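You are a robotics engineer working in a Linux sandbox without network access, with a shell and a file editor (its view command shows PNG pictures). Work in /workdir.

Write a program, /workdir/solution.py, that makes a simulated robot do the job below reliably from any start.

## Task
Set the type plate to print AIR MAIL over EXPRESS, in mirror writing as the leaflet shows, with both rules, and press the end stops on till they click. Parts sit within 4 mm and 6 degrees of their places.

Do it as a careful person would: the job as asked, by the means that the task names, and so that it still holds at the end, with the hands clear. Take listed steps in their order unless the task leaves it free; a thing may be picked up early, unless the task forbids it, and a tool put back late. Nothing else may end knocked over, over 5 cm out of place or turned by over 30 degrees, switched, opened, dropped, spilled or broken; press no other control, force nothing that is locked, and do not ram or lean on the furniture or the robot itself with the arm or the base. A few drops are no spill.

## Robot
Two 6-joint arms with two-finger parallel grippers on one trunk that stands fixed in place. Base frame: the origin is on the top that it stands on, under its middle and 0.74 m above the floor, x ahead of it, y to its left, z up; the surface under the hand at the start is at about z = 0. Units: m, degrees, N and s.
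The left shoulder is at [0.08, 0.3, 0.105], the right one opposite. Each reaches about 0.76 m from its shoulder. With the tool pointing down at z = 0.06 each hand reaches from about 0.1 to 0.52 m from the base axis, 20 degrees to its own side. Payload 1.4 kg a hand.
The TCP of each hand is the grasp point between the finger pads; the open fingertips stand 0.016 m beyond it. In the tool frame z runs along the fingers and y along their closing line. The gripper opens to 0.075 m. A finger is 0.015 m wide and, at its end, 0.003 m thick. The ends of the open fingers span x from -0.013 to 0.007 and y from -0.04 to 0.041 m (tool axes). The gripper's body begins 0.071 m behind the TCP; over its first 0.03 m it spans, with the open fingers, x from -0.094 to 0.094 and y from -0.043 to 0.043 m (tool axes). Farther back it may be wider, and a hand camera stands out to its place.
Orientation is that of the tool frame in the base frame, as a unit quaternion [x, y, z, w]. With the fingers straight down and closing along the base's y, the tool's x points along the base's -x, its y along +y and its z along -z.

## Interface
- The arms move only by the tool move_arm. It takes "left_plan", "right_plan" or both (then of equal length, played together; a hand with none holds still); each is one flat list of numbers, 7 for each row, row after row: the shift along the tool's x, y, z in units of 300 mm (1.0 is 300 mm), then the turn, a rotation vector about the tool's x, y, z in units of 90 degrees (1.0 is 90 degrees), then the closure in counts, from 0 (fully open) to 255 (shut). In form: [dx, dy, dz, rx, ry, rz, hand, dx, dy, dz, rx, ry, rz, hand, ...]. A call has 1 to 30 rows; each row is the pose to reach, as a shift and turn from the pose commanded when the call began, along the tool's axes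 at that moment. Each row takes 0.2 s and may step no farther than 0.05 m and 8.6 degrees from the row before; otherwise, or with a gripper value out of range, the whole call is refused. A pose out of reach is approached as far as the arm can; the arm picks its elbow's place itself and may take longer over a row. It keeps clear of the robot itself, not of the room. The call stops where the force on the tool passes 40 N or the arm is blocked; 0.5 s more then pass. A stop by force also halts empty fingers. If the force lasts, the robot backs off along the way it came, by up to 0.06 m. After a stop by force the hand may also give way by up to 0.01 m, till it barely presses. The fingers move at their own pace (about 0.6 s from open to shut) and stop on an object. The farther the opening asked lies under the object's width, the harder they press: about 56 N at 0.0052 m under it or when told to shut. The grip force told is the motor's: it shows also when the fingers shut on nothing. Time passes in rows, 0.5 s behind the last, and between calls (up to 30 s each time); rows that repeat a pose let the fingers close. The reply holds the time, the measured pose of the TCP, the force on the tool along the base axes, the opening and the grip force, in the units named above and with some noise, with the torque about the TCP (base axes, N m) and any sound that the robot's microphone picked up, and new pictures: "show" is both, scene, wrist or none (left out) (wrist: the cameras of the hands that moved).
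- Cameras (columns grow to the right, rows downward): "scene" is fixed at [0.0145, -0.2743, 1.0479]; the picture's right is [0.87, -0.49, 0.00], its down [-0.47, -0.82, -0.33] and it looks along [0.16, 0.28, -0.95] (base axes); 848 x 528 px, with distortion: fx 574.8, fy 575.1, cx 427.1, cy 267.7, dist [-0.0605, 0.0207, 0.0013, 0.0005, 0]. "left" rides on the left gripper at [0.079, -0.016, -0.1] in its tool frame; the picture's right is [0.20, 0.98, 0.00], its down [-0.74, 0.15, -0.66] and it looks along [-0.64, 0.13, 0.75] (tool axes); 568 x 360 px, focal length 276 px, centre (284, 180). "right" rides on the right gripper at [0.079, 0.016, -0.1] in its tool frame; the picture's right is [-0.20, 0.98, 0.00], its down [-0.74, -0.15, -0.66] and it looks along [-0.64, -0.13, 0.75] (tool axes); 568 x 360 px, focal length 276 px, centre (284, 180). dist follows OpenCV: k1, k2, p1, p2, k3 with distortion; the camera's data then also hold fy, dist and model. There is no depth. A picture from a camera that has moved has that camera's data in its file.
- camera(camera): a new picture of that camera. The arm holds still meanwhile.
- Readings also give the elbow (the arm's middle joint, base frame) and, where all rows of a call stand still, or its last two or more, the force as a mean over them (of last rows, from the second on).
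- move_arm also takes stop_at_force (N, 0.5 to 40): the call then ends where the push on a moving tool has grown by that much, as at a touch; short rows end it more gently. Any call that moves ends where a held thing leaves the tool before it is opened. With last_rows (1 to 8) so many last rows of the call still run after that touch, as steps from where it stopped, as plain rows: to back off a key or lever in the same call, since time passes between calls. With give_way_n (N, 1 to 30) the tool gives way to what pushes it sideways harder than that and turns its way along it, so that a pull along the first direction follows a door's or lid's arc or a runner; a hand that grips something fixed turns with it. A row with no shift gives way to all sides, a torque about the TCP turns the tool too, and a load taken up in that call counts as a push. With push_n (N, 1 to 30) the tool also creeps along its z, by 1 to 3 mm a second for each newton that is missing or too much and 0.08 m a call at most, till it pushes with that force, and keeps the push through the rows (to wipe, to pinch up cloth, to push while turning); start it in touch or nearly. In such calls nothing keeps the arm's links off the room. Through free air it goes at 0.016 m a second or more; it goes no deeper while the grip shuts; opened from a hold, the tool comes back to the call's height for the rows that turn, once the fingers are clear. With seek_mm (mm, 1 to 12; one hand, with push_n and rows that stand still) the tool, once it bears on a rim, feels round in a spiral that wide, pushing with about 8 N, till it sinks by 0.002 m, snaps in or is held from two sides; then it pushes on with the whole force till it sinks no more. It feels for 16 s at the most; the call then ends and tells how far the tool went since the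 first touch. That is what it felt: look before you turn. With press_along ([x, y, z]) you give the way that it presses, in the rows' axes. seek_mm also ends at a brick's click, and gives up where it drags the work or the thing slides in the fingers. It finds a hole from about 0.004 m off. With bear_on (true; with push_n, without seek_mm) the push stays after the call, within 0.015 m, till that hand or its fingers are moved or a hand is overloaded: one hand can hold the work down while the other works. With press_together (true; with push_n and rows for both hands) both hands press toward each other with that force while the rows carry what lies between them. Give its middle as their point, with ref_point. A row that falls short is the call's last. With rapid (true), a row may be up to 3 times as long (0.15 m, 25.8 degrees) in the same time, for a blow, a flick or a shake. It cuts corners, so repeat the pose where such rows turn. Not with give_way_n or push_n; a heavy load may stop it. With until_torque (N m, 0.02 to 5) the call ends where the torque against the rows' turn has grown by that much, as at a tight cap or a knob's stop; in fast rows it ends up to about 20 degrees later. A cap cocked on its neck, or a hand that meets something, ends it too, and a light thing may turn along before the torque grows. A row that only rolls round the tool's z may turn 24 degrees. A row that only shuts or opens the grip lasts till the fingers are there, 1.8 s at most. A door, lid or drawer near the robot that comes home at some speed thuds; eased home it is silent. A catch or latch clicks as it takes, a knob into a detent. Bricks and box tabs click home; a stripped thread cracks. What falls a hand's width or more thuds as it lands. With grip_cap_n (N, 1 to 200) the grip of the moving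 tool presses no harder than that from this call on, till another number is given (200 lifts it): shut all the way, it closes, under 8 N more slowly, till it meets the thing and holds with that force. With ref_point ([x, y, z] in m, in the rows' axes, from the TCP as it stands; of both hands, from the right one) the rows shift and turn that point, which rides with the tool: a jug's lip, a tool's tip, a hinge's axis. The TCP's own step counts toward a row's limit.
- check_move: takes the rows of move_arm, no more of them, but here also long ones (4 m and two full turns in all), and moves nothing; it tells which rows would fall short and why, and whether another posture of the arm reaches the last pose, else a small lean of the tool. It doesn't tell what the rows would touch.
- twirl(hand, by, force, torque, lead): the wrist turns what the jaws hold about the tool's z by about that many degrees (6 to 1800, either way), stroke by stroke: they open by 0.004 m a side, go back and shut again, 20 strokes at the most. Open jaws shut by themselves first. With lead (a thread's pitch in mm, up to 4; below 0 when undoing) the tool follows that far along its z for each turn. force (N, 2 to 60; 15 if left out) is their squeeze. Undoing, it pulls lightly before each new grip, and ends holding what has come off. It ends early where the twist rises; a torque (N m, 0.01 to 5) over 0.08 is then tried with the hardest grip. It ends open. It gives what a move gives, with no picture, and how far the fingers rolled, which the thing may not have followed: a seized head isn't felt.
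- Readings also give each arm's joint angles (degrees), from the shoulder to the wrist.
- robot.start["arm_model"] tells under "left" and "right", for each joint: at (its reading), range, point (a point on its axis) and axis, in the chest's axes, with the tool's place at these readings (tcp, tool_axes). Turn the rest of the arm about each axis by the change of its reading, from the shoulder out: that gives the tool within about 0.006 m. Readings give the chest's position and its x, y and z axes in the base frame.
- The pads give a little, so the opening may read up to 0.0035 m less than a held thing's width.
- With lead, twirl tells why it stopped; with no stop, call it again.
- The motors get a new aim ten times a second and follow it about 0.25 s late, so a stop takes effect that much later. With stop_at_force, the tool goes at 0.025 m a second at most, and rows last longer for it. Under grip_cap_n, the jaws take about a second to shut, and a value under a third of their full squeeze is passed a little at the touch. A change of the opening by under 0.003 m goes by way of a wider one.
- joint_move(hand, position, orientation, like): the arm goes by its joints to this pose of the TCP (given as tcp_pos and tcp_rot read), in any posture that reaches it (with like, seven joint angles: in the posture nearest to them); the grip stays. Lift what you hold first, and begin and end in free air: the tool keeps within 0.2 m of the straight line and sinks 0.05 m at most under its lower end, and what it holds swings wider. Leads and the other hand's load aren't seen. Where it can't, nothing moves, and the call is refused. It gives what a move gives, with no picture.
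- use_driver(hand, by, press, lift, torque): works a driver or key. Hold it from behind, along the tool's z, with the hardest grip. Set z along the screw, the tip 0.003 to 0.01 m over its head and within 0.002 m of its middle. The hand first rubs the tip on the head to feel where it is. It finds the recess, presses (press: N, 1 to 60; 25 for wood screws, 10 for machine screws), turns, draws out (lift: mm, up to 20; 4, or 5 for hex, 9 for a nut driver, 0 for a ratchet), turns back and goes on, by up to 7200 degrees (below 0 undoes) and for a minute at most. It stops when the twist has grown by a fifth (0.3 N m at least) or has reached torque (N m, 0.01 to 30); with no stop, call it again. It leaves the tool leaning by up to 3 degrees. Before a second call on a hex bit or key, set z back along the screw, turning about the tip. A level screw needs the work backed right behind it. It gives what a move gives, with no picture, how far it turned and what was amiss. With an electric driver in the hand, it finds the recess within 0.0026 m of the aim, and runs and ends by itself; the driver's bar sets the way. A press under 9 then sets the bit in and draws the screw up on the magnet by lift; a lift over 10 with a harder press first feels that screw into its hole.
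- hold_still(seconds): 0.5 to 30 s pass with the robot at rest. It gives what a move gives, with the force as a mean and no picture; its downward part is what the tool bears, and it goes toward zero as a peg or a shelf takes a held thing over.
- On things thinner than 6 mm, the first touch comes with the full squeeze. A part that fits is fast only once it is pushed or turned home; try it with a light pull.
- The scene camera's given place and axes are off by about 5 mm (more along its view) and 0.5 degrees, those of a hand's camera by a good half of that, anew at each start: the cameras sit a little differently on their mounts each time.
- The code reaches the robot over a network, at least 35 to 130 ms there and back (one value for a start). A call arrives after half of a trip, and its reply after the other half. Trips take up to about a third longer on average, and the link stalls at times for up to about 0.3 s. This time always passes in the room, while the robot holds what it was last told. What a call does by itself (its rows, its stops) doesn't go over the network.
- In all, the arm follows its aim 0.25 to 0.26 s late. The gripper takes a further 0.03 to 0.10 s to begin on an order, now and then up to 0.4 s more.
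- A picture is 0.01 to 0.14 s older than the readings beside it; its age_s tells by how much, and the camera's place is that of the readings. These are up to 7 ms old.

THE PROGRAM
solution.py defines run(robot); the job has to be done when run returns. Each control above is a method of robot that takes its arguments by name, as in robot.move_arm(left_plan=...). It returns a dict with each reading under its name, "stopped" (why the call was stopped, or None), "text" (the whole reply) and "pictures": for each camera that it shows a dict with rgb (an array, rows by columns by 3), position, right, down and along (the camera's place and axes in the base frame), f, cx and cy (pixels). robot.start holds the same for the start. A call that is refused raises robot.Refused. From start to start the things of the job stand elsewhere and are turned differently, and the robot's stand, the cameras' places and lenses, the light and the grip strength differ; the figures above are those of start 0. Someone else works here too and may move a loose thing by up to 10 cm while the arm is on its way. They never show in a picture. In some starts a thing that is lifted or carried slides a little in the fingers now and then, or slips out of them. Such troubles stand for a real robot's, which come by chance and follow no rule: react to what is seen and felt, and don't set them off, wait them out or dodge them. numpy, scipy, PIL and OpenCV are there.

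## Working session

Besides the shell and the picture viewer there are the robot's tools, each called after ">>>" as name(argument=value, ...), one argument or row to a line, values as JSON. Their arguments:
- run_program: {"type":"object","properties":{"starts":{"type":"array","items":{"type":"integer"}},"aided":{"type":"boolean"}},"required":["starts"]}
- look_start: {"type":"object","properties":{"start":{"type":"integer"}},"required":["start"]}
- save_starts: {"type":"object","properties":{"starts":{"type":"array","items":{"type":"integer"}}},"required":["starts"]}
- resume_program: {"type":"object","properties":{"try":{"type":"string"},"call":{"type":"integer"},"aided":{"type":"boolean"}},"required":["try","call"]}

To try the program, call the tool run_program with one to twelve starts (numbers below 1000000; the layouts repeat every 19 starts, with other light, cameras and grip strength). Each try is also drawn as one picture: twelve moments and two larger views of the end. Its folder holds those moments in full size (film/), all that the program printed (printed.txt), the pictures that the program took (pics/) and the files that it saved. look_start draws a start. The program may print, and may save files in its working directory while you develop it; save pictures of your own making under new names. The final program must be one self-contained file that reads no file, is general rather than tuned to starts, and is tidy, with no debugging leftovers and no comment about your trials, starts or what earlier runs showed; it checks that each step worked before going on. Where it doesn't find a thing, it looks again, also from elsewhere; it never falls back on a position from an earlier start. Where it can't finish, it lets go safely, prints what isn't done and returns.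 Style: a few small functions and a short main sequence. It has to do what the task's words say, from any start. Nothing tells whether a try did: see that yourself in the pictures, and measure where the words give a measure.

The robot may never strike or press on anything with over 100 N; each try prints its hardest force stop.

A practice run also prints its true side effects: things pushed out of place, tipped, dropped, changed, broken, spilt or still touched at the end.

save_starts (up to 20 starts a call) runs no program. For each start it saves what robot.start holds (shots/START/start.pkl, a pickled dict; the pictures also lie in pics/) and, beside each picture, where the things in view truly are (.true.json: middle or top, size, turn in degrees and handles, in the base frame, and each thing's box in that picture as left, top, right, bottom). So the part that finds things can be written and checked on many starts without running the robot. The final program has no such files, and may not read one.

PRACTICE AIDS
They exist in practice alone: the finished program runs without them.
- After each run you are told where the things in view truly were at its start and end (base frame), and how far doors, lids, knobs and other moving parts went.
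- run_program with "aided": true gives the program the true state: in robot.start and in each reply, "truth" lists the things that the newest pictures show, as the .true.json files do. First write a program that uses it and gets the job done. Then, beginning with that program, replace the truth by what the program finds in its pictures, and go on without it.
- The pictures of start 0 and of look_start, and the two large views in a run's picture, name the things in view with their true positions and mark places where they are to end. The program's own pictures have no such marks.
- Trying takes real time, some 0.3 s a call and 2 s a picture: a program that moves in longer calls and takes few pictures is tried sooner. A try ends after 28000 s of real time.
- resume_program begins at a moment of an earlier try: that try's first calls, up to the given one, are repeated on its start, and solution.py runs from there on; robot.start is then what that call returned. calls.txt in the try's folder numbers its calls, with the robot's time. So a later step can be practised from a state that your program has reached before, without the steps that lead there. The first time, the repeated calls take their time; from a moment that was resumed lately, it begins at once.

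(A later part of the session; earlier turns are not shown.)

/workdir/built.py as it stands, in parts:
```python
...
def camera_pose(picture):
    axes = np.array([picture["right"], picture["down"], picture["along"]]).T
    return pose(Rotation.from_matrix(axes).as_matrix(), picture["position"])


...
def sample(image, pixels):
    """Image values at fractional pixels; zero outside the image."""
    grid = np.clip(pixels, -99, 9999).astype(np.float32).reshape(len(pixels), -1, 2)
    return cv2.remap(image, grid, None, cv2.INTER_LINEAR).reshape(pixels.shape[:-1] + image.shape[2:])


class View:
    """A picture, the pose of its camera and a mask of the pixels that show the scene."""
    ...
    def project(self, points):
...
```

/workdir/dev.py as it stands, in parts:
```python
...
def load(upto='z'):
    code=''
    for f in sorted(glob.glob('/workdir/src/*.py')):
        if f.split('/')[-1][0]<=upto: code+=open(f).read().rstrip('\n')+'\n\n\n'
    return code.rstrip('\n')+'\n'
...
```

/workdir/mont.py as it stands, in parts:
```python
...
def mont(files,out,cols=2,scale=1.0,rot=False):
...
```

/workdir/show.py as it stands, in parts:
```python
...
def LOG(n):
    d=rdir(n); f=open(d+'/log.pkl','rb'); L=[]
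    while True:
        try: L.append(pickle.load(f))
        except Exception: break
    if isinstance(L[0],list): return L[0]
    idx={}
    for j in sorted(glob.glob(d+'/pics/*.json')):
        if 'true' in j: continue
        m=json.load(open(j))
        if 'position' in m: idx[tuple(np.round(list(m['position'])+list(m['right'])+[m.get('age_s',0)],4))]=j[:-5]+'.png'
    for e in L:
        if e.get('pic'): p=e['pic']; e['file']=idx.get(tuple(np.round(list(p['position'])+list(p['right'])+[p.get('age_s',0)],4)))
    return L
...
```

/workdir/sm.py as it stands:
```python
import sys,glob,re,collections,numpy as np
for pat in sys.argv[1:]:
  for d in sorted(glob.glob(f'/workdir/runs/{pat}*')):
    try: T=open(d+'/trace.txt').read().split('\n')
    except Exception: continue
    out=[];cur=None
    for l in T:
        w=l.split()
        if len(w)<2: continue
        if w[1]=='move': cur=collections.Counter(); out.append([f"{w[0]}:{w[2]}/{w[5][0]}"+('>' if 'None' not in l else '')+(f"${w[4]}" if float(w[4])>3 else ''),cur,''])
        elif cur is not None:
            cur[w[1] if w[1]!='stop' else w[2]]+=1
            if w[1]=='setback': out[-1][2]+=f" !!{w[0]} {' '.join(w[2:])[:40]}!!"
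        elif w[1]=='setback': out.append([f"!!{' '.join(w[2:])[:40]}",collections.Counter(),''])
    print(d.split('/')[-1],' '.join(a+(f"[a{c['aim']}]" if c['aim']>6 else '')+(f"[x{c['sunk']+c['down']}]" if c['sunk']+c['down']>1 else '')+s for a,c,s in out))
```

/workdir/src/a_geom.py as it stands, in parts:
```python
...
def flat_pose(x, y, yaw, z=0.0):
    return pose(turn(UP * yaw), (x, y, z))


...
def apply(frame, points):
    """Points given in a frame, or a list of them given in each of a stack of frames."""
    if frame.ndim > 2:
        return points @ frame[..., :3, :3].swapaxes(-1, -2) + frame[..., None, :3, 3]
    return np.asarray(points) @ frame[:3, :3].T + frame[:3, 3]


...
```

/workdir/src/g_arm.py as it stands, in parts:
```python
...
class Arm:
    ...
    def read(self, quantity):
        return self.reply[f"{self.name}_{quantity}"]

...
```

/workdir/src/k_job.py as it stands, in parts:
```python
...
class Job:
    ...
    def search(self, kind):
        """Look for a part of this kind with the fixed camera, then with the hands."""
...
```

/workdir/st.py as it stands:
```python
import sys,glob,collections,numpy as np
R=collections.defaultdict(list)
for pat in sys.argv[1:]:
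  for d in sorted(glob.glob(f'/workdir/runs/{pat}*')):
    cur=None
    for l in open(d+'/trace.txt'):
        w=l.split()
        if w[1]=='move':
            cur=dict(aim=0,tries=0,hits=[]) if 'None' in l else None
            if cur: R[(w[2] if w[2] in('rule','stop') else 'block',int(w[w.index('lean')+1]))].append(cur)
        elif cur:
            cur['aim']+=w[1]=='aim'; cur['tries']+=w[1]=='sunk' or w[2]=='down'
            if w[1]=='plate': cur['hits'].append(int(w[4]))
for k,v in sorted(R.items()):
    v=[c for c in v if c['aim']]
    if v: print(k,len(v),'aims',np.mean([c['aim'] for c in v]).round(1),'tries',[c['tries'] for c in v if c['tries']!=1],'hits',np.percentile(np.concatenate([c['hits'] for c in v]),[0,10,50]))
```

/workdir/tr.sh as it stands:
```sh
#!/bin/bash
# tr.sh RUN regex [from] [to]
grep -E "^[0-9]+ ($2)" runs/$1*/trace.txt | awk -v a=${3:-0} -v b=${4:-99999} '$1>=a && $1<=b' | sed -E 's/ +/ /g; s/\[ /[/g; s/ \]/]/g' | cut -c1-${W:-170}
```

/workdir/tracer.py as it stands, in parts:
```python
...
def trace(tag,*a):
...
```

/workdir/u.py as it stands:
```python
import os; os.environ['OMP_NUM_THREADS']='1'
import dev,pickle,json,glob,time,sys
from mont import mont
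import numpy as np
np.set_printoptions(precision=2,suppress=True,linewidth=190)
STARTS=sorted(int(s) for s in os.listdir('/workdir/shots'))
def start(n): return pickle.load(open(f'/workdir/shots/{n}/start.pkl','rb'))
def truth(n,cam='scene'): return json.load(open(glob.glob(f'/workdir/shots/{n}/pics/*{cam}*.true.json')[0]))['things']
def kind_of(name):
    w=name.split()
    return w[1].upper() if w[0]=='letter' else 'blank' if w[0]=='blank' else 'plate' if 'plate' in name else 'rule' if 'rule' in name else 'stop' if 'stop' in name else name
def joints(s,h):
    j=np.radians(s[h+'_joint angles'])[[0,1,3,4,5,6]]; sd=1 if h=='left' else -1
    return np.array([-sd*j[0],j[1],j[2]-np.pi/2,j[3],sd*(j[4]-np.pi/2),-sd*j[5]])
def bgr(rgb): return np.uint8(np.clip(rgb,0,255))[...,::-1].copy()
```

>>> run_program(
  starts=[1,4,7,8],
)

```text
start 1: the program ran to its end; ended at 1042 s after 507 calls; force stops 0; side effects: none; picture: runs/030_start1/film.png
truly, at the start (base frame, m): type plate middle [0.36, -0.05, 0.011], turned -90.0 degrees; letter a type block middle [0.234, -0.144, 0.012], turned -150.0 degrees; letter r type block middle [0.261, 0.191, 0.012], turned 121.0 degrees; blank type block middle [0.349, -0.333, 0.01], turned 176.0 degrees; letter m type block middle [0.212, 0.22, 0.012], turned -163.0 degrees; letter a type block middle [0.562, -0.031, 0.012], turned 160.0 degrees; letter i type block middle [0.55, -0.136, 0.012], turned 131.0 degrees; letter l type block middle [0.236, 0.094, 0.012], turned -74.0 degrees; letter e type block middle [0.245, -0.332, 0.012], turned -2.0 degrees; letter x type block middle [0.387, 0.217, 0.012], turned -36.0 degrees; letter p type block middle [0.539, -0.292, 0.012], turned 53.0 degrees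; letter r type block middle [0.506, 0.309, 0.012], turned -163.0 degrees; letter e type block middle [0.468, 0.216, 0.012], turned -178.0 degrees; letter s type block middle [0.439, -0.265, 0.012], turned -168.0 degrees; letter s type block middle [0.307, -0.391, 0.012], turned 118.0 degrees; type rule middle [0.514, 0.099, 0.012], turned -96.0 degrees
truly, at the end (base frame, m): type plate middle [0.386, 0.008, 0.011], turned -85.0 degrees; letter a type block middle [0.419, -0.071, 0.021], turned -85.0 degrees; letter i type block middle [0.417, -0.051, 0.021], turned 95.0 degrees; letter r type block middle [0.416, -0.031, 0.021], turned -85.0 degrees; blank type block middle [0.414, -0.011, 0.019], turned -85.0 degrees; letter m type block middle [0.412, 0.008, 0.021], turned -85.0 degrees; letter a type block middle [0.411, 0.028, 0.021], turned -85.0 degrees; letter i type block middle [0.409, 0.048, 0.021], turned 95.0 degrees; letter l type block middle [0.407, 0.068, 0.021], turned -85.0 degrees; letter e type block middle [0.366, -0.066, 0.021], turned -85.0 degrees; letter x type block middle [0.365, -0.046, 0.021], turned -85.0 degrees; letter p type block middle [0.363, -0.026, 0.021], turned -85.0 degrees; letter r type block middle [0.362, -0.006, 0.021], turned -85.0 degrees; letter e type block middle [0.359, 0.014, 0.021], turned -85.0 degrees; letter s type block middle [0.356, 0.054, 0.021], turned -85.0 degrees; letter s type block middle [0.357, 0.034, 0.021], turned -85.0 degrees
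The plate is set.

start 4: the program ran to its end; ended at 885 s after 440 calls; force stops 0; side effects: none; picture: runs/030_start4/film.png
truly, at the start (base frame, m): type plate middle [0.31, 0.0, 0.011], turned -90.0 degrees; letter a type block middle [0.351, 0.256, 0.012], turned 45.0 degrees; letter i type block middle [0.262, -0.403, 0.012], turned -52.0 degrees; letter r type block middle [0.352, 0.384, 0.012], turned -37.0 degrees; letter m type block middle [0.434, 0.145, 0.012], turned -82.0 degrees; letter a type block middle [0.315, 0.166, 0.012], turned -113.0 degrees; letter i type block middle [0.414, 0.356, 0.012], turned 52.0 degrees; letter l type block middle [0.158, 0.125, 0.012], turned 101.0 degrees; letter e type block middle [0.437, -0.423, 0.012], turned 138.0 degrees; letter x type block middle [0.485, 0.285, 0.012], turned -25.0 degrees; letter p type block middle [0.51, -0.066, 0.012], turned -122.0 degrees; letter r type block middle [0.271, 0.362, 0.012], turned 23.0 degrees; letter e type block middle [0.459, 0.041, 0.012], turned -105.0 degrees; letter s type block middle [0.172, 0.073, 0.012], turned -26.0 degrees; letter s type block middle [0.188, -0.338, 0.012], turned 88.0 degrees; type rule middle [0.519, 0.058, 0.012], turned 82.0 degrees
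truly, at the end (base frame, m): type plate middle [0.31, 0.0, 0.011], turned -90.0 degrees; letter a type block middle [0.336, 0.018, 0.021], turned -90.0 degrees; letter i type block middle [0.336, -0.062, 0.021], turned 90.0 degrees; letter r type block middle [0.336, -0.042, 0.021], turned -90.0 degrees; blank type block middle [0.336, -0.022, 0.019], turned -90.0 degrees; letter m type block middle [0.336, -0.002, 0.021], turned -90.0 degrees; letter a type block middle [0.336, -0.082, 0.021], turned -90.0 degrees; letter i type block middle [0.336, 0.038, 0.021], turned -90.0 degrees; letter l type block middle [0.336, 0.058, 0.021], turned -90.0 degrees; letter e type block middle [0.284, -0.072, 0.021], turned -90.0 degrees; letter x type block middle [0.284, -0.052, 0.021], turned -90.0 degrees; letter p type block middle [0.284, -0.032, 0.021], turned -90.0 degrees; letter r type block middle [0.284, -0.012, 0.021], turned -90.0 degrees; letter e type block middle [0.284, 0.008, 0.021], turned -90.0 degrees; letter s type block middle [0.284, 0.028, 0.021], turned -90.0 degrees; letter s type block middle [0.284, 0.048, 0.021], turned -90.0 degrees
Setback: the way down is blocked.
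Setback: the way is blocked.
The plate is set.

start 7: the program ran to its end; ended at 930 s after 442 calls; force stops 0; side effects: none; picture: runs/030_start7/film.png
truly, at the start (base frame, m): type plate middle [0.327, -0.038, 0.011], turned -78.0 degrees; letter a type block middle [0.526, 0.255, 0.012], turned -173.0 degrees; letter i type block middle [0.579, -0.263, 0.012], turned 150.0 degrees; letter r type block middle [0.293, 0.2, 0.012], turned 92.0 degrees; blank type block middle [0.345, -0.316, 0.01], turned 96.0 degrees; letter m type block middle [0.572, 0.058, 0.012], turned -117.0 degrees; letter a type block middle [0.096, 0.073, 0.012], turned 1.0 degrees; letter i type block middle [0.377, 0.231, 0.012], turned -107.0 degrees; letter l type block middle [0.337, 0.142, 0.012], turned -110.0 degrees; letter e type block middle [0.341, -0.364, 0.012], turned -175.0 degrees; letter x type block middle [0.359, 0.293, 0.012], turned -74.0 degrees; letter p type block middle [0.152, -0.053, 0.012], turned 16.0 degrees; letter r type block middle [0.427, 0.28, 0.012], turned -152.0 degrees; letter e type block middle [0.507, 0.048, 0.012], turned 56.0 degrees; letter s type block middle [0.466, -0.424, 0.012], turned 64.0 degrees; letter s type block middle [0.577, -0.196, 0.012], turned 76.0 degrees
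truly, at the end (base frame, m): type plate middle [0.327, -0.038, 0.011], turned -78.0 degrees; letter a type block middle [0.369, -0.113, 0.021], turned -78.0 degrees; letter i type block middle [0.345, 0.004, 0.021], turned -78.0 degrees; letter r type block middle [0.304, -0.055, 0.021], turned -78.0 degrees; blank type block middle [0.357, -0.055, 0.019], turned -78.0 degrees; letter m type block middle [0.353, -0.035, 0.021], turned -78.0 degrees; letter a type block middle [0.349, -0.015, 0.021], turned -78.0 degrees; letter i type block middle [0.365, -0.094, 0.021], turned 102.0 degrees; letter l type block middle [0.341, 0.024, 0.021], turned -78.0 degrees; letter e type block middle [0.316, -0.114, 0.021], turned -78.0 degrees; letter x type block middle [0.312, -0.095, 0.021], turned -78.0 degrees; letter p type block middle [0.308, -0.075, 0.021], turned -78.0 degrees; letter r type block middle [0.361, -0.074, 0.021], turned -78.0 degrees; letter e type block middle [0.3, -0.036, 0.021], turned -78.0 degrees; letter s type block middle [0.296, -0.016, 0.021], turned 102.0 degrees; letter s type block middle [0.292, 0.003, 0.021], turned 102.0 degrees
Setback: the part is not the one expected.
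The plate is set.

start 8: the program ran to its end; ended at 799 s after 392 calls; force stops 0; side effects: none; picture: runs/030_start8/film.png
truly, at the start (base frame, m): type plate middle [0.36, -0.05, 0.011], turned -90.0 degrees; letter a type block middle [0.304, 0.098, 0.012], turned -61.0 degrees; letter i type block middle [0.24, 0.076, 0.012], turned -169.0 degrees; letter r type block middle [0.442, 0.147, 0.012], turned -13.0 degrees; blank type block middle [0.296, -0.417, 0.01], turned -157.0 degrees; letter m type block middle [0.194, 0.033, 0.012], turned 38.0 degrees; letter a type block middle [0.51, 0.234, 0.012], turned 84.0 degrees; letter i type block middle [0.463, 0.219, 0.012], turned 114.0 degrees; letter l type block middle [0.378, 0.237, 0.012], turned 162.0 degrees; letter e type block middle [0.484, -0.155, 0.012], turned 64.0 degrees; letter x type block middle [0.24, -0.166, 0.012], turned -109.0 degrees; letter p type block middle [0.517, -0.251, 0.012], turned 160.0 degrees; letter r type block middle [0.233, 0.177, 0.012], turned 40.0 degrees; letter e type block middle [0.326, 0.287, 0.012], turned -82.0 degrees; letter s type block middle [0.465, -0.272, 0.012], turned -68.0 degrees; letter s type block middle [0.267, -0.302, 0.012], turned 119.0 degrees
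truly, at the end (base frame, m): type plate middle [0.36, -0.05, 0.011], turned -90.0 degrees; letter a type block middle [0.386, -0.132, 0.021], turned -90.0 degrees; letter i type block middle [0.386, -0.112, 0.021], turned -90.0 degrees; letter r type block middle [0.386, -0.092, 0.021], turned -90.0 degrees; blank type block middle [0.386, -0.072, 0.019], turned -90.0 degrees; letter m type block middle [0.386, -0.052, 0.021], turned -90.0 degrees; letter a type block middle [0.386, -0.032, 0.021], turned -90.0 degrees; letter i type block middle [0.386, -0.012, 0.021], turned 90.0 degrees; letter l type block middle [0.386, 0.008, 0.021], turned -90.0 degrees; letter e type block middle [0.334, -0.042, 0.021], turned -90.0 degrees; letter x type block middle [0.334, -0.102, 0.021], turned -90.0 degrees; letter p type block middle [0.334, -0.082, 0.021], turned -90.0 degrees; letter r type block middle [0.334, -0.062, 0.021], turned -90.0 degrees; letter e type block middle [0.334, -0.123, 0.021], turned -90.0 degrees; letter s type block middle [0.334, -0.002, 0.021], turned 90.0 degrees; letter s type block middle [0.334, -0.022, 0.021], turned -90.0 degrees
The plate is set.
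```

```bash
cd /workdir; python3 sm.py 030; python3 st.py 030; W=100 ./tr.sh 030_start1 "way|plate|survey" 0 16; grep -h "out of reach" runs/030*/texts.txt | cut -c1-220
```

```text
030_start1 15:A/r 42:I/r 72:R/l> 80:R/l 116:blank/r 146:M/l> 154:M/l 181:A/l> 190:A/l 220:I/r> 229:I/l 256:L/l 283:E/r> 291:E/r 321:X/l 354:P/r> 362:P/r 392:R/l> 400:R/r 427:E/l> 435:E/l 465:S/r 498:S/r 528:rule/l[a11][x3] 579:rule/r 603:stop/r> 611:stop/l 632:stop/l[a8][x3]
030_start4 15:A/l 42:I/r 69:R/l 96:blank/r> 104:blank/r 137:M/l 167:A/l 197:I/l 224:L/r> 232:L/r 265:E/r 298:X/l 328:P/r 358:R/l> 366:R/r 399:E/r 428:S/l 455:S/r !!458 the way down is blocked!! 460:S/r> 468:S/l 495:rule/r 513:rule/r> !!522 the way is blocked!! 525:rule/r[a7][x2] 561:stop/r 583:stop/l
030_start7 15:A/l> 23:A/r 50:I/l 77:R/l> 85:R/r 115:blank/r 142:M/l> 152:M/r !!153 the part is not the one expected!! 155:M/r 182:A/r 216:I/r 249:L/l 273:E/r 300:X/l 330:P/l 357:R/l> 365:R/l 392:E/l> 400:E/l 430:S/r[x2] 472:S/r 500:rule/r 518:rule/l> 526:rule/r 544:stop/r 564:stop/l
030_start8 15:A/r 42:I/r 69:R/l 93:blank/r 123:M/l 150:A/l> 158:A/r 191:I/l 218:L/l> 226:L/l 253:E/l 283:X/r 310:P/r 337:R/l 361:E/r> 369:E/r 396:S/r 423:S/r 453:rule/r 483:rule/l[x2] 517:stop/l 538:stop/r
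('block', 15) 49 aims 2.6 tries [2] hits [ 76.  95. 114.]
('block', 25) 8 aims 2.6 tries [] hits [ 64.   72.8 113. ]
('block', 35) 3 aims 2.0 tries [] hits [51. 53. 92.]
('rule', 15) 7 aims 4.1 tries [2, 2] hits [39.  46.4 67. ]
('rule', 25) 1 aims 11.0 tries [3] hits [34.  35.4 52. ]
('stop', 15) 8 aims 2.9 tries [3] hits [40.  46.4 59. ]
0 survey plate (0.352,-0.031,90) A(0.227,-0.126,-150) A(0.554,-0.011,160) E(0.239,-0.313,0) E(0.459,
1 survey plate (0.352,-0.031,90) A(0.227,-0.126,-150) A(0.554,-0.011,160) E(0.239,-0.313,0) E(0.459,
2 survey plate (0.352,-0.031,90) A(0.227,-0.126,-150) A(0.554,-0.011,160) E(0.239,-0.313,0) E(0.459,
3 way round R t=21.8 [(173, 0.86), (197, 0.98)]
4 plate R t=21.8 197 0.98 0.96 [27.3 2.4 -8.4 -2.8 -1.5 1.8]
5 way round R t=24.4 [(176, 0.96), (147, 0.79)]
6 plate R t=24.4 176 0.96 0.93 [-57.5 27.7 -0.1 -0.2 0.1 5.]
7 way round R t=27.2 [(220, 0.99), (177, 0.81)]
8 plate R t=27.2 220 0.99 0.98 [-1.3 -1.3 1.1 0.1 0.2 0.3]
9 way round L t=42.0 [(178, 0.96), (166, 0.87)]
10 plate L t=42.0 178 0.96 0.96 [35.2 2.4 5.4 2.1 -2.9 -1.9]
11 way round L t=44.5 [(223, 0.98), (192, 0.86)]
12 plate L t=44.5 223 0.98 0.94 [1.8 -1.1 1.1 -0.3 -0.1 -0.2]
13 way round L t=48.0 [(144, 0.99), (116, 0.82)]
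14 plate L t=48.0 144 0.99 0.99 [-0.7 0.8 0.6 -0.1 -0.1 -0.]
321 #457 move_arm time_s: 643.4 | right hand out of reach, approached as far as the arm can: row 1 (row 1: the arm would meet the robot's body; short by 0.003 m and 0.0 degrees) | right joints allow a turn about the tool
```

```bash
cd /workdir && cat > fin.py <<'E'
from show import *
ims=[]
for pat in sys.argv[1:]:
  for d in sorted(glob.glob(f'runs/{pat}*')):
    P=sorted(p for p in glob.glob(d+'/pics/*.png')); W=[p for p in P if 'scene' not in p][-1]; S=[p for p in P if 'scene' in p][-1]
    a=cv2.imread(W)[:260,40:530]; m=json.load(open(S[:-4]+'.json')); m['rgb']=cv2.imread(S)[...,::-1]
    v=View(m,camera_pose(m)); F=[e['plate'] for e in LOG(d.split('/')[-1]) if e.get('plate') is not None][-1] if os.path.exists(d+'/log.pkl') else flat_pose(.33,-.02,-np.pi/2)
    g=np.stack(np.meshgrid(np.linspace(-.14,.14,300),np.linspace(.12,-.12,260),[.025]),-1)[:,:,0]
    b=bgr(sample(np.float32(m['rgb']),v.project(apply(F,g)))*1.2)
    im=np.hstack([bgr(a[...,::-1]*1.25),b]); cv2.putText(im,d.split('/')[-1],(5,15),0,.5,(0,255,255)); ims.append(im)
mont(ims,'v/m.png',2)
E
python3 fin.py 030 029_start0 029_start3; W=150 ./tr.sh 030_start4 "move|part|stopped|setback|grasp" 455 460; W=150 ./tr.sh 030_start4 "move|part|stopped|setback|grasp|held" 513 525; grep -E "#(520|521|522) " runs/030_start4/texts.txt | cut -c1-330
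```

```text
455 move S cost 0.54 right (0.176,-0.345,85) lean 15 w 28 spot None
456 part R t=642.1 S(0.178,-0.341,90) 64 0.98 [0.5 0. -0.4 0.5 0.2 -2.1]
457 stopped R t=643.4 None [-0.3, 0.2, 0.3]
458 setback the way down is blocked
460 move S cost 1.14 right (0.178,-0.340,88) lean 0 w 28 spot (0.165,0.000,-90)
513 move rule cost 1.40 right (0.510,0.051,81) lean 35 w 10 spot (0.165,0.000,90)
514 part R t=749.8 rule(0.510,0.051,81) 92 1.00 [0.7 -0.6 -0.1 -0. 0.6 0.1]
515 part R t=751.6 rule(0.511,0.050,82) 83 0.97 [5.6 1.2 -0.9 0. -0.1 0.2]
516 part R t=753.2 rule(0.510,0.055,82) 74 0.93 [1.9 1.3 -1.1 -0.1 -0.1 0.2]
517 part R t=754.4 rule(0.508,0.056,82) 88 0.94 [0.5 -0.7 -1.2 0.1 0.2 -0.2]
518 grasp R t=754.4 [-0.7 0. -1.9 0. 0.2 0.]
520 held R t=757.3 [21, 22, 22, 22, 21, 19, 22] 0.75 [0.2 0.1 0.3 -0.1 -0.2 -0.3]
521 stopped R t=759.8 stopped in row 10 (right hand): the held thing left the tool; the commanded pose is now the measured one [-1.8, -0.1, -0.7]
522 setback the way is blocked
525 move rule cost 0.67 right (0.407,0.059,-89) lean 15 w 10 spot None
377 #520 move_arm time_s: 757.3 | right joints allow a turn about the tool's z of: [170.0, -70.0]
378 #521 move_arm time_s: 759.8 | right joints allow a turn about the tool's z of: [160.0, -80.0] | stopped in row 10 (right hand): the held thing left the tool; the commanded pose is now the measured one
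```

View /workdir/v/m.png

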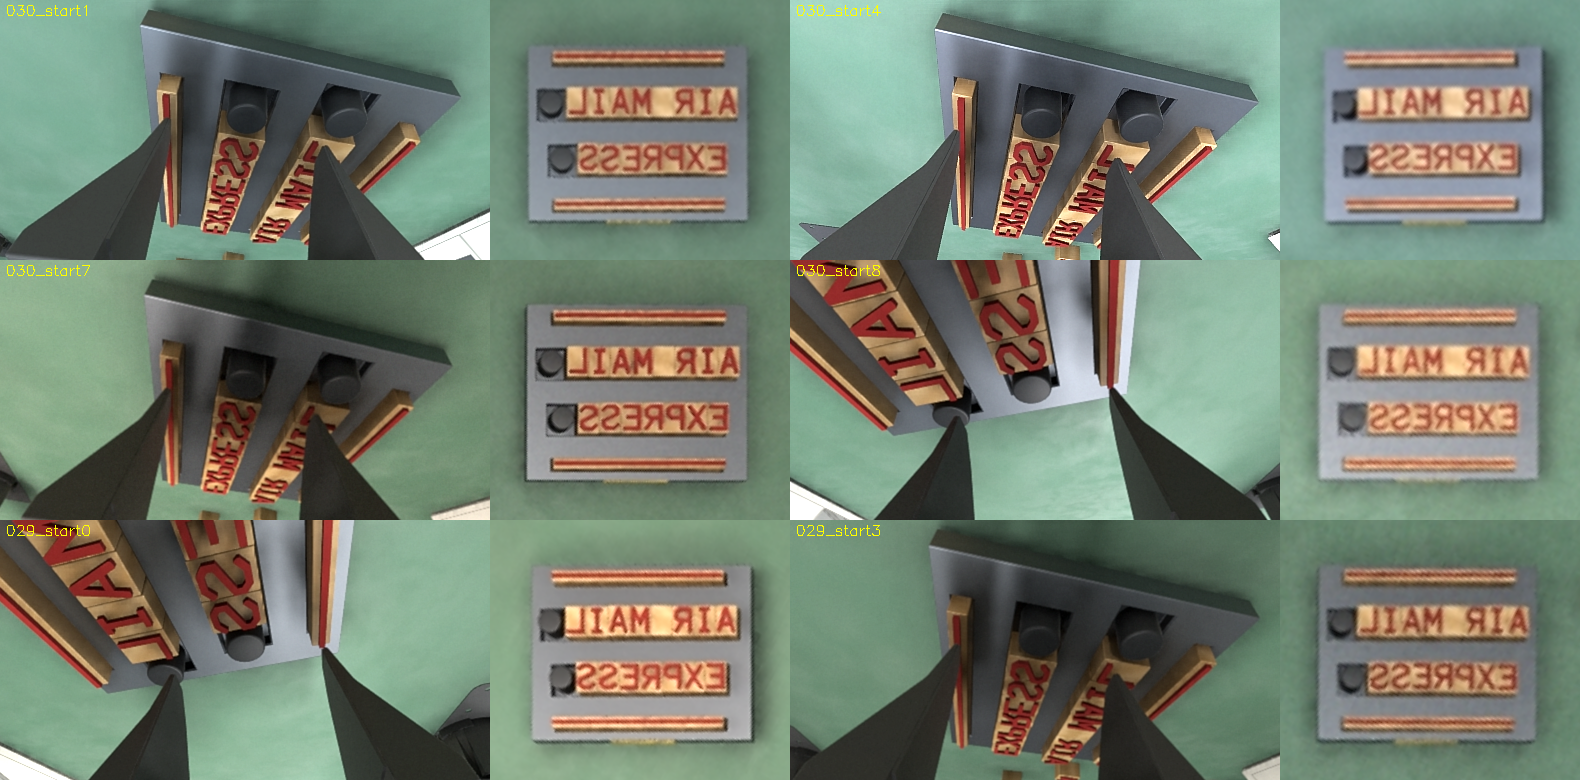

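>>> run_program(
  starts=[9,10,12,13,15,17],
)

```text
start 9: the program ran to its end; ended at 669 s after 352 calls; force stops 0; side effects: none; picture: runs/031_start9/film.png
truly, at the start (base frame, m): type plate middle [0.36, 0.25, 0.011], turned -90.0 degrees; letter a type block middle [0.446, 0.609, 0.012], turned 42.0 degrees; letter i type block middle [0.307, 0.098, 0.012], turned 60.0 degrees; letter r type block middle [0.247, 0.378, 0.012], turned -103.0 degrees; blank type block middle [0.361, -0.151, 0.01], turned 40.0 degrees; letter m type block middle [0.261, 0.432, 0.012], turned 38.0 degrees; letter a type block middle [0.141, 0.427, 0.012], turned 18.0 degrees; letter i type block middle [0.344, 0.438, 0.012], turned 149.0 degrees; letter l type block middle [0.307, 0.491, 0.012], turned 139.0 degrees; letter e type block middle [0.194, 0.266, 0.012], turned -161.0 degrees; letter x type block middle [0.405, 0.425, 0.012], turned 124.0 degrees; letter p type block middle [0.488, 0.087, 0.012], turned 109.0 degrees; letter r type block middle [0.438, 0.556, 0.012], turned -86.0 degrees; letter e type block middle [0.503, 0.161, 0.012], turned -21.0 degrees; letter s type block middle [0.186, 0.098, 0.012], turned -32.0 degrees; letter s type block middle [0.407, 0.016, 0.012], turned 43.0 degrees
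truly, at the end (base frame, m): type plate middle [0.36, 0.25, 0.011], turned -90.0 degrees; letter a type block middle [0.386, 0.168, 0.021], turned -90.0 degrees; letter i type block middle [0.386, 0.188, 0.021], turned 90.0 degrees; letter r type block middle [0.386, 0.208, 0.021], turned -90.0 degrees; blank type block middle [0.386, 0.228, 0.019], turned -90.0 degrees; letter m type block middle [0.386, 0.248, 0.021], turned -90.0 degrees; letter a type block middle [0.386, 0.268, 0.021], turned -90.0 degrees; letter i type block middle [0.386, 0.288, 0.021], turned 90.0 degrees; letter l type block middle [0.386, 0.308, 0.021], turned -90.0 degrees; letter e type block middle [0.333, 0.258, 0.021], turned -90.0 degrees; letter x type block middle [0.334, 0.198, 0.021], turned 90.0 degrees; letter p type block middle [0.334, 0.218, 0.021], turned -90.0 degrees; letter r type block middle [0.334, 0.238, 0.021], turned -90.0 degrees; letter e type block middle [0.334, 0.178, 0.021], turned -90.0 degrees; letter s type block middle [0.334, 0.278, 0.021], turned -90.0 degrees; letter s type block middle [0.334, 0.298, 0.021], turned 90.0 degrees
The plate is set.

start 10: the program ran to its end; ended at 1071 s after 524 calls; force stops 0; side effects: none; picture: runs/031_start10/film.png
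truly, at the start (base frame, m): type plate middle [0.31, 0.0, 0.011], turned -90.0 degrees; letter a type block middle [0.185, 0.054, 0.012], turned 163.0 degrees; letter i type block middle [0.284, 0.175, 0.012], turned 96.0 degrees; letter r type block middle [0.261, -0.17, 0.012], turned 156.0 degrees; blank type block middle [0.463, -0.349, 0.01], turned 77.0 degrees; letter m type block middle [0.151, 0.199, 0.012], turned -174.0 degrees; letter a type block middle [0.161, 0.348, 0.012], turned 176.0 degrees; letter i type block middle [0.112, 0.112, 0.012], turned -2.0 degrees; letter l type block middle [0.425, 0.158, 0.012], turned 109.0 degrees; letter e type block middle [0.152, -0.127, 0.012], turned -88.0 degrees; letter x type block middle [0.418, 0.215, 0.012], turned -53.0 degrees; letter p type block middle [0.161, -0.224, 0.012], turned 117.0 degrees; letter r type block middle [0.251, 0.232, 0.012], turned 144.0 degrees; letter e type block middle [0.457, 0.068, 0.012], turned 128.0 degrees; letter s type block middle [0.165, -0.3, 0.012], turned -60.0 degrees; letter s type block middle [0.508, -0.157, 0.012], turned -75.0 degrees
truly, at the end (base frame, m): type plate middle [0.31, 0.0, 0.011], turned -90.0 degrees; letter a type block middle [0.336, -0.082, 0.021], turned -90.0 degrees; letter i type block middle [0.336, 0.038, 0.021], turned 90.0 degrees; letter r type block middle [0.336, -0.042, 0.021], turned -90.0 degrees; blank type block middle [0.336, -0.022, 0.019], turned 90.0 degrees; letter m type block middle [0.336, -0.002, 0.021], turned -90.0 degrees; letter a type block middle [0.336, 0.018, 0.021], turned -90.0 degrees; letter i type block middle [0.336, -0.062, 0.021], turned -90.0 degrees; letter l type block middle [0.336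, 0.058, 0.021], turned -90.0 degrees; letter e type block middle [0.284, -0.072, 0.021], turned -90.0 degrees; letter x type block middle [0.284, -0.052, 0.021], turned -90.0 degrees; letter p type block middle [0.284, -0.032, 0.021], turned -90.0 degrees; letter r type block middle [0.284, -0.012, 0.021], turned -90.0 degrees; letter e type block middle [0.284, 0.008, 0.021], turned -90.0 degrees; letter s type block middle [0.284, 0.048, 0.021], turned -90.0 degrees; letter s type block middle [0.284, 0.028, 0.021], turned -90.0 degrees
Setback: the way is blocked.
Setback: the way down is blocked.
Setback: the way down is blocked.
Setback: the way down is blocked.
Setback: the way down is blocked.
Setback: the way is blocked.
Setback: the way is blocked.
Setback: the way is blocked.
Setback: the way is blocked.
Setback: the way is blocked.
Setback: the way is blocked.
Setback: the way is blocked.
The plate is set.

start 12: the program ran to its end; ended at 4357 s after 1382 calls; force stops 0; side effects: none; picture: runs/031_start12/film.png
truly, at the start (base frame, m): type plate middle [0.36, 0.05, 0.011], turned -90.0 degrees; letter a type block middle [0.351, 0.235, 0.012], turned 118.0 degrees; letter i type block middle [0.453, -0.251, 0.012], turned 5.0 degrees; letter r type block middle [0.345, 0.324, 0.012], turned 159.0 degrees; blank type block middle [0.335, -0.333, 0.01], turned 5.0 degrees; letter m type block middle [0.226, 0.038, 0.012], turned 39.0 degrees; letter a type block middle [0.284, 0.285, 0.012], turned 72.0 degrees; letter i type block middle [0.282, 0.237, 0.012], turned -172.0 degrees; letter l type block middle [0.481, 0.014, 0.012], turned -4.0 degrees; letter e type block middle [0.366, -0.255, 0.012], turned -108.0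 degrees; letter x type block middle [0.498, 0.116, 0.012], turned 24.0 degrees; letter p type block middle [0.48, -0.113, 0.012], turned -147.0 degrees; letter r type block middle [0.437, 0.381, 0.012], turned 16.0 degrees; letter e type block middle [0.457, 0.212, 0.012], turned -142.0 degrees; letter s type block middle [0.574, -0.098, 0.012], turned -75.0 degrees; letter s type block middle [0.112, -0.153, 0.012], turned -148.0 degrees
truly, at the end (base frame, m): type plate middle [0.36, 0.05, 0.011], turned -90.0 degrees; letter a type block middle [0.386, 0.068, 0.021], turned -90.0 degrees; letter i type block middle [0.386, -0.012, 0.021], turned 90.0 degrees; letter r type block middle [0.334, 0.038, 0.021], turned -90.0 degrees; blank type block middle [0.386, 0.028, 0.019], turned 90.0 degrees; letter m type block middle [0.386, 0.048, 0.021], turned -90.0 degrees; letter a type block middle [0.386, -0.032, 0.021], turned -90.0 degrees; letter i type block middle [0.386, 0.088, 0.021], turned 90.0 degrees; letter l type block middle [0.386, 0.108, 0.021], turned -90.0 degrees; letter e type block middle [0.334, -0.022, 0.021], turned -90.0 degrees; letter x type block middle [0.334, -0.002, 0.021], turned -90.0 degrees; letter p type block middle [0.334, 0.018, 0.021], turned -90.0 degrees; letter r type block middle [0.386, 0.008, 0.021], turned -90.0 degrees; letter e type block middle [0.334, 0.058, 0.021], turned -90.0 degrees; letter s type block middle [0.334, 0.099, 0.021], turned -90.0 degrees; letter s type block middle [0.334, 0.078, 0.021], turned -90.0 degrees
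Setback: no rule is found.
Setback: no rule is found.
Setback: no rule is found.
Setback: no rule is found.
Setback: no rule is found.
Setback: no rule is found.
Setback: no rule is found.
Setback: no rule is found.
Setback: no rule is found.
Setback: no rule is found.
Not set: rule, stop, stop

start 13: the program ran to its end; ended at 921 s after 468 calls; force stops 0; side effects: none; picture: runs/031_start13/film.png
truly, at the start (base frame, m): type plate middle [0.389, -0.12, 0.011], turned 178.0 degrees; letter a type block middle [0.299, 0.066, 0.012], turned -50.0 degrees; letter i type block middle [0.172, -0.405, 0.012], turned -143.0 degrees; letter r type block middle [0.352, 0.051, 0.012], turned 15.0 degrees; blank type block middle [0.268, -0.563, 0.01], turned 80.0 degrees; letter m type block middle [0.525, 0.017, 0.012], turned -55.0 degrees; letter a type block middle [0.236, -0.16, 0.012], turned 67.0 degrees; letter i type block middle [0.154, -0.045, 0.012], turned -80.0 degrees; letter l type block middle [0.301, 0.146, 0.012], turned 18.0 degrees; letter e type block middle [0.57, -0.378, 0.012], turned 54.0 degrees; letter x type block middle [0.559, 0.119, 0.012], turned -63.0 degrees; letter p type block middle [0.53, -0.489, 0.012], turned -141.0 degrees; letter r type block middle [0.533, 0.214, 0.012], turned 3.0 degrees; letter e type block middle [0.562, -0.141, 0.012], turned 74.0 degrees; letter s type block middle [0.34, -0.488, 0.012], turned 127.0 degrees; type rule middle [0.445, 0.109, 0.012], turned -60.0 degrees
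truly, at the end (base frame, m): type plate middle [0.389, -0.121, 0.011], turned 178.0 degrees; letter a type block middle [0.305, -0.144, 0.021], turned 178.0 degrees; letter i type block middle [0.425, -0.148, 0.021], turned 178.0 degrees; letter r type block middle [0.345, -0.145, 0.021], turned 178.0 degrees; blank type block middle [0.365, -0.146, 0.019], turned 178.0 degrees; letter m type block middle [0.385, -0.147, 0.021], turned 178.0 degrees; letter a type block middle [0.405, -0.147, 0.021], turned 178.0 degrees; letter i type block middle [0.325, -0.144, 0.021], turned 178.0 degrees; letter l type block middle [0.445, -0.149, 0.021], turned 178.0 degrees; letter e type block middle [0.397, -0.094, 0.021], turned 178.0 degrees; letter x type block middle [0.337, -0.093, 0.021], turned -2.0 degrees; letter p type block middle [0.357, -0.094, 0.021], turned 178.0 degrees; letter r type block middle [0.377, -0.094, 0.021], turned 178.0 degrees; letter e type block middle [0.317, -0.092, 0.021], turned 178.0 degrees; letter s type block middle [0.417, -0.096, 0.021], turned 178.0 degrees; letter s type block middle [0.437, -0.097, 0.021], turned 178.0 degrees
The plate is set.

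start 15: the program ran to its end; ended at 575 s after 279 calls; force stops 0; side effects: none; picture: runs/031_start15/film.png
truly, at the start (base frame, m): type plate middle [0.36, -0.25, 0.011], turned -90.0 degrees; letter a type block middle [0.479, 0.052, 0.012], turned -162.0 degrees; letter i type block middle [0.528, -0.612, 0.012], turned 79.0 degrees; letter r type block middle [0.379, 0.118, 0.012], turned 132.0 degrees; blank type block middle [0.231, -0.628, 0.01], turned 129.0 degrees; letter m type block middle [0.361, 0.065, 0.012], turned -121.0 degrees; letter a type block middle [0.308, 0.039, 0.012], turned -136.0 degrees; letter i type block middle [0.429, 0.022, 0.012], turned 132.0 degrees; letter l type block middle [0.49, -0.112, 0.012], turned 2.0 degrees; letter e type block middle [0.218, -0.513, 0.012], turned -10.0 degrees; letter x type block middle [0.178, -0.259, 0.012], turned -108.0 degrees; letter p type block middle [0.286, -0.531, 0.012], turned 139.0 degrees; letter r type block middle [0.234, 0.081, 0.012], turned -38.0 degrees; letter e type block middle [0.486, -0.214, 0.012], turned -102.0 degrees; letter s type block middle [0.536, -0.342, 0.012], turned 86.0 degrees; type rule middle [0.144, -0.091, 0.012], turned 144.0 degrees
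truly, at the end (base frame, m): type plate middle [0.36, -0.25, 0.011], turned -90.0 degrees; letter a type block middle [0.386, -0.232, 0.021], turned -90.0 degrees; letter i type block middle [0.386, -0.212, 0.021], turned 90.0 degrees; letter r type block middle [0.379, 0.118, 0.012], turned 132.0 degrees; blank type block middle [0.386, -0.272, 0.019], turned 90.0 degrees; letter m type block middle [0.386, -0.252, 0.021], turned -90.0 degrees; letter a type block middle [0.386, -0.332, 0.021], turned -90.0 degrees; letter i type block middle [0.386, -0.312, 0.021], turned -90.0 degrees; letter l type block middle [0.386, -0.192, 0.021], turned -90.0 degrees; letter e type block middle [0.334, -0.322, 0.021], turned -90.0 degrees; letter x type block middle [0.178, -0.259, 0.012], turned -108.0 degrees; letter p type block middle [0.286, -0.531, 0.012], turned 139.0 degrees; letter r type block middle [0.386, -0.292, 0.021], turned -90.0 degrees; letter e type block middle [0.486, -0.214, 0.012], turned -102.0 degrees; letter s type block middle [0.536, -0.342, 0.012], turned 86.0 degrees; letter s type block middle [0.299, -0.432, 0.012], turned 61.0 degrees
Setback: the way down is blocked.
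Setback: the way down is blocked.
Setback: the way down is blocked.
Setback: the way down is blocked.
Setback: the way down is blocked.
Setback: the way down is blocked.
Setback: the way is blocked.
Setback: the way down is blocked.
Setback: the way down is blocked.
Setback: the way down is blocked.
Not set: X, P, R, E, S, S, rule, rule, stop, stop

start 17: the program ran to its end; ended at 770 s after 364 calls; force stops 0; side effects: none; picture: runs/031_start17/film.png
truly, at the start (base frame, m): type plate middle [0.253, -0.096, 0.011], turned 88.0 degrees; letter a type block middle [0.334, 0.333, 0.012], turned 98.0 degrees; letter r type block middle [0.473, 0.246, 0.012], turned -83.0 degrees; blank type block middle [0.469, -0.271, 0.01], turned 36.0 degrees; letter m type block middle [0.5, 0.198, 0.012], turned -164.0 degrees; letter a type block middle [0.473, -0.09, 0.012], turned -59.0 degrees; letter i type block middle [0.303, 0.065, 0.012], turned 63.0 degrees; letter l type block middle [0.572, 0.205, 0.012], turned 49.0 degrees; letter e type block middle [0.443, -0.168, 0.012], turned 2.0 degrees; letter x type block middle [0.179, 0.169, 0.012], turned 152.0 degrees; letter p type block middle [0.336, -0.376, 0.012], turned -118.0 degrees; letter r type block middle [0.544, -0.049, 0.012], turned -145.0 degrees; letter e type block middle [0.445, 0.112, 0.012], turned -127.0 degrees; letter s type block middle [0.481, -0.045, 0.012], turned 86.0 degrees; letter s type block middle [0.159, -0.258, 0.012], turned 55.0 degrees; type rule middle [0.499, 0.314, 0.012], turned -162.0 degrees
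truly, at the end (base frame, m): type plate middle [0.253, -0.096, 0.011], turned 88.0 degrees; letter a type block middle [0.229, -0.013, 0.021], turned 88.0 degrees; letter i type block middle [0.226, -0.133, 0.021], turned 88.0 degrees; letter r type block middle [0.229, -0.053, 0.021], turned 88.0 degrees; blank type block middle [0.227, -0.073, 0.019], turned 88.0 degrees; letter m type block middle [0.227, -0.093, 0.021], turned 88.0 degrees; letter a type block middle [0.226, -0.113, 0.021], turned 88.0 degrees; letter i type block middle [0.229, -0.033, 0.021], turned 88.0 degrees; letter l type block middle [0.226, -0.153, 0.021], turned 88.0 degrees; letter e type block middle [0.282, -0.024, 0.021], turned 88.0 degrees; letter x type block middle [0.28, -0.044, 0.021], turned 88.0 degrees; letter p type block middle [0.28, -0.064, 0.021], turned 88.0 degrees; letter r type block middle [0.279, -0.084, 0.021], turned 88.0 degrees; letter e type block middle [0.278, -0.104, 0.021], turned 88.0 degrees; letter s type block middle [0.278, -0.124, 0.021], turned 88.0 degrees; letter s type block middle [0.159, -0.258, 0.012], turned 55.0 degrees
Setback: the way is blocked.
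Setback: the way is blocked.
Setback: the way is blocked.
Setback: the way is blocked.
Setback: the way is blocked.
Setback: the way is blocked.
Setback: the way down is blocked.
Setback: the way is blocked.
Setback: the way is blocked.
Setback: the way down is blocked.
Not set: S, rule, rule, stop, stop
```

```bash
cd /workdir; cat > blk.py <<'E'
import sys,glob,re
for pat in sys.argv[1:]:
  for d in sorted(glob.glob(f'runs/{pat}*')):
    T=open(d+'/trace.txt').read().split('\n')
    for l in open(d+'/texts.txt'):
        if 'out of reach' in l or 'stopped' in l.split('|',1)[-1]:
            n=int(l.split()[1][1:]); mv=[t for t in T[:n] if ' move ' in t]
            m=re.search(r'(\w+) hand out of reach.*?\(row \d+: (.*?)\)',l)
            if not m and 'left the tool' not in l and 'force' not in l and 'block' not in l: continue
            print(d[-2:],n,' '.join(mv[-1].split()[2:9]) if mv else '',mv and mv[-1].split()[-1],'|',(m.group(1)[0]+' '+m.group(2)) if m else l.split('|')[-1][:90].strip())
E
python3 blk.py 031 | sed 's/the arm would meet//; s/ degrees//' | cut -c1-150; W=400 ./tr.sh 031_start12 survey | tail -1;  W=800 ./tr.sh 031_start12 survey 2 2
```

```text
10 183 A cost 1.23 left (0.163,0.349,175) lean 0 (0.165,-0.045,-60) | l  the robot's body; short by 0.004 m and 0.0
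10 342 P cost 1.35 right (0.153,-0.224,115) lean 0 (0.165,0.045,-30) | r  the robot's body; short by 0.009 m and 0.0
10 347 P cost 1.54 right (0.153,-0.219,116) lean -15 (0.165,0.000,-30) | r  the robot's body; short by 0.005 m and 0.0
10 352 P cost 2.29 right (0.153,-0.220,117) lean -30 (0.165,0.000,-30) | r  the robot's body; short by 0.008 m and 0.0
10 357 P cost 2.76 right (0.154,-0.221,118) lean 15 (0.255,-0.180,120) | r  the robot's body; short by 0.008 m and 0.0
10 499 S cost 5.54 right (0.155,-0.297,120) lean 0 (0.165,0.000,-120) | r  the robot's body; short by 0.014 m and 6.0
10 503 S cost 7.06 right (0.155,-0.297,120) lean -30 (0.165,0.000,150) | r  the robot's body; short by 0.004 m and 1.0
10 507 S cost 7.54 right (0.155,-0.297,120) lean 0 (0.165,0.000,-120) | r  the robot's body; short by 0.014 m and 1.0
10 511 S cost 8.17 right (0.155,-0.297,-60) lean -15 (0.165,0.000,-30) | r  the robot's body; short by 0.011 m and 1.0
10 515 S cost 8.74 right (0.155,-0.297,120) lean -15 (0.165,0.000,150) | r  the robot's body; short by 0.004 m and 1.0
10 519 S cost 8.83 right (0.155,-0.297,-60) lean 0 (0.165,0.000,60) | r  the robot's body; short by 0.017 m and 2.0
10 523 S cost 9.00 right (0.155,-0.297,-60) lean -30 (0.165,0.000,-30) | r  the robot's body; short by 0.008 m and 1.0
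15 308 X cost 1.07 right (0.176,-0.247,70) lean 15 None | r  the robot's body; short by 0.003 m and 0.0
15 313 X cost 0.51 right (0.178,-0.247,-108) lean 15 None | r  the robot's body; short by 0.008 m and 0.0
15 318 X cost 0.98 right (0.178,-0.247,-108) lean 25 None | r  the robot's body; short by 0.007 m and 0.0
15 323 X cost 1.72 right (0.177,-0.247,-108) lean -15 (0.210,-0.180,-90) | r  the robot's body; short by 0.004 m and 0.0
15 328 X cost 1.94 right (0.177,-0.248,72) lean -15 (0.210,-0.180,90) | r  the robot's body; short by 0.007 m and 0.0
15 334 X cost 2.20 right (0.177,-0.248,72) lean 0 (0.390,-0.090,90) | r  the robot's body; short by 0.008 m and 0.0
15 338 X cost 2.18 right (0.178,-0.248,71) lean 25 None | stopped in row 25 (right hand): the arm was blocked (arm near the robot's body); the comm
15 343 X cost 2.33 right (0.178,-0.248,71) lean 15 None | r  the robot's body; short by 0.007 m and 0.0
15 349 X cost 2.19 right (0.178,-0.247,-108) lean 0 (0.390,-0.090,-90) | r  the robot's body; short by 0.007 m and 0.0
15 354 X cost 2.44 right (0.178,-0.248,-108) lean 15 None | r  the robot's body; short by 0.011 m and 0.0
17 459 S cost 1.53 right (0.170,-0.259,-125) lean 0 (0.120,-0.090,-60) | r  the robot's body; short by 0.009 m and 3.0
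17 463 S cost 1.46 right (0.169,-0.258,55) lean 0 (0.120,-0.090,120) | r  the robot's body; short by 0.016 m and 2.0
17 467 S cost 2.17 right (0.169,-0.258,-125) lean -15 (0.120,-0.090,-90) | r  the robot's body; short by 0.006 m and 1.0
17 471 S cost 2.17 right (0.169,-0.258,55) lean -15 (0.120,-0.090,90) | r  the robot's body; short by 0.006 m and 1.0
17 475 S cost 2.45 right (0.169,-0.258,-125) lean -30 (0.120,-0.090,-120) | r  the robot's body; short by 0.013 m and 3.0
17 479 S cost 2.45 right (0.169,-0.258,55) lean -30 (0.120,-0.090,60) | r  the robot's body; short by 0.007 m and 1.0
17 484 S cost 2.73 right (0.169,-0.258,-125) lean -30 (0.120,-0.090,150) | r  the robot's body; short by 0.011 m and 0.0
17 488 S cost 2.81 right (0.169,-0.257,-125) lean 15 (0.120,-0.090,-60) | r  the robot's body; short by 0.012 m and 1.0
17 492 S cost 2.81 right (0.169,-0.257,55) lean 15 (0.120,-0.090,120) | r  the robot's body; short by 0.023 m and 3.0
17 497 S cost 3.25 right (0.169,-0.257,55) lean -30 (0.120,-0.090,-30) | r  the robot's body; short by 0.007 m and 0.0
546 survey plate (0.356,0.048,-90) I(0.265,-0.386,75) N(0.415,-0.119,85) T(0.350,-0.179,-85) stop(0.538,-0.014,0) stop(0.264,0.338,0) stop(-0.018,0.354,0)
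2 survey plate (0.356,0.048,90) A(0.345,0.233,120) A(0.277,0.284,70) E(0.364,-0.258,-105) E(0.451,0.211,-140) I(0.450,-0.253,5) I(0.276,0.236,5) L(0.476,0.012,-5) M(0.222,0.036,40) N(0.418,-0.117,90) P(0.477,-0.114,-145) R(0.338,0.322,160) R(0.431,0.380,15) S(0.108,-0.156,30) S(0.571,-0.099,105) T(0.353,-0.178,-85) X(0.493,0.115,25) blank(0.333,-0.337,5) rule(0.394,0.257,86) stop(0.534,-0.014,0) stop(0.260,0.336,0) stop(-0.016,0.334,0)
```

```bash
cd /workdir && python3 - <<'E'
from show import *
ims=[]
for s in (12,15,17):
    S=sorted(glob.glob(f'runs/031_start{s}/pics/*scene*.png')); ims.append(cv2.imread(S[-1]))
ims.append(cv2.imread(sorted(glob.glob(f'runs/031_start12/pics/*scene*.png'))[0]))
mont(ims,'v/m.png',2)
E
```

```text
(no output)
```

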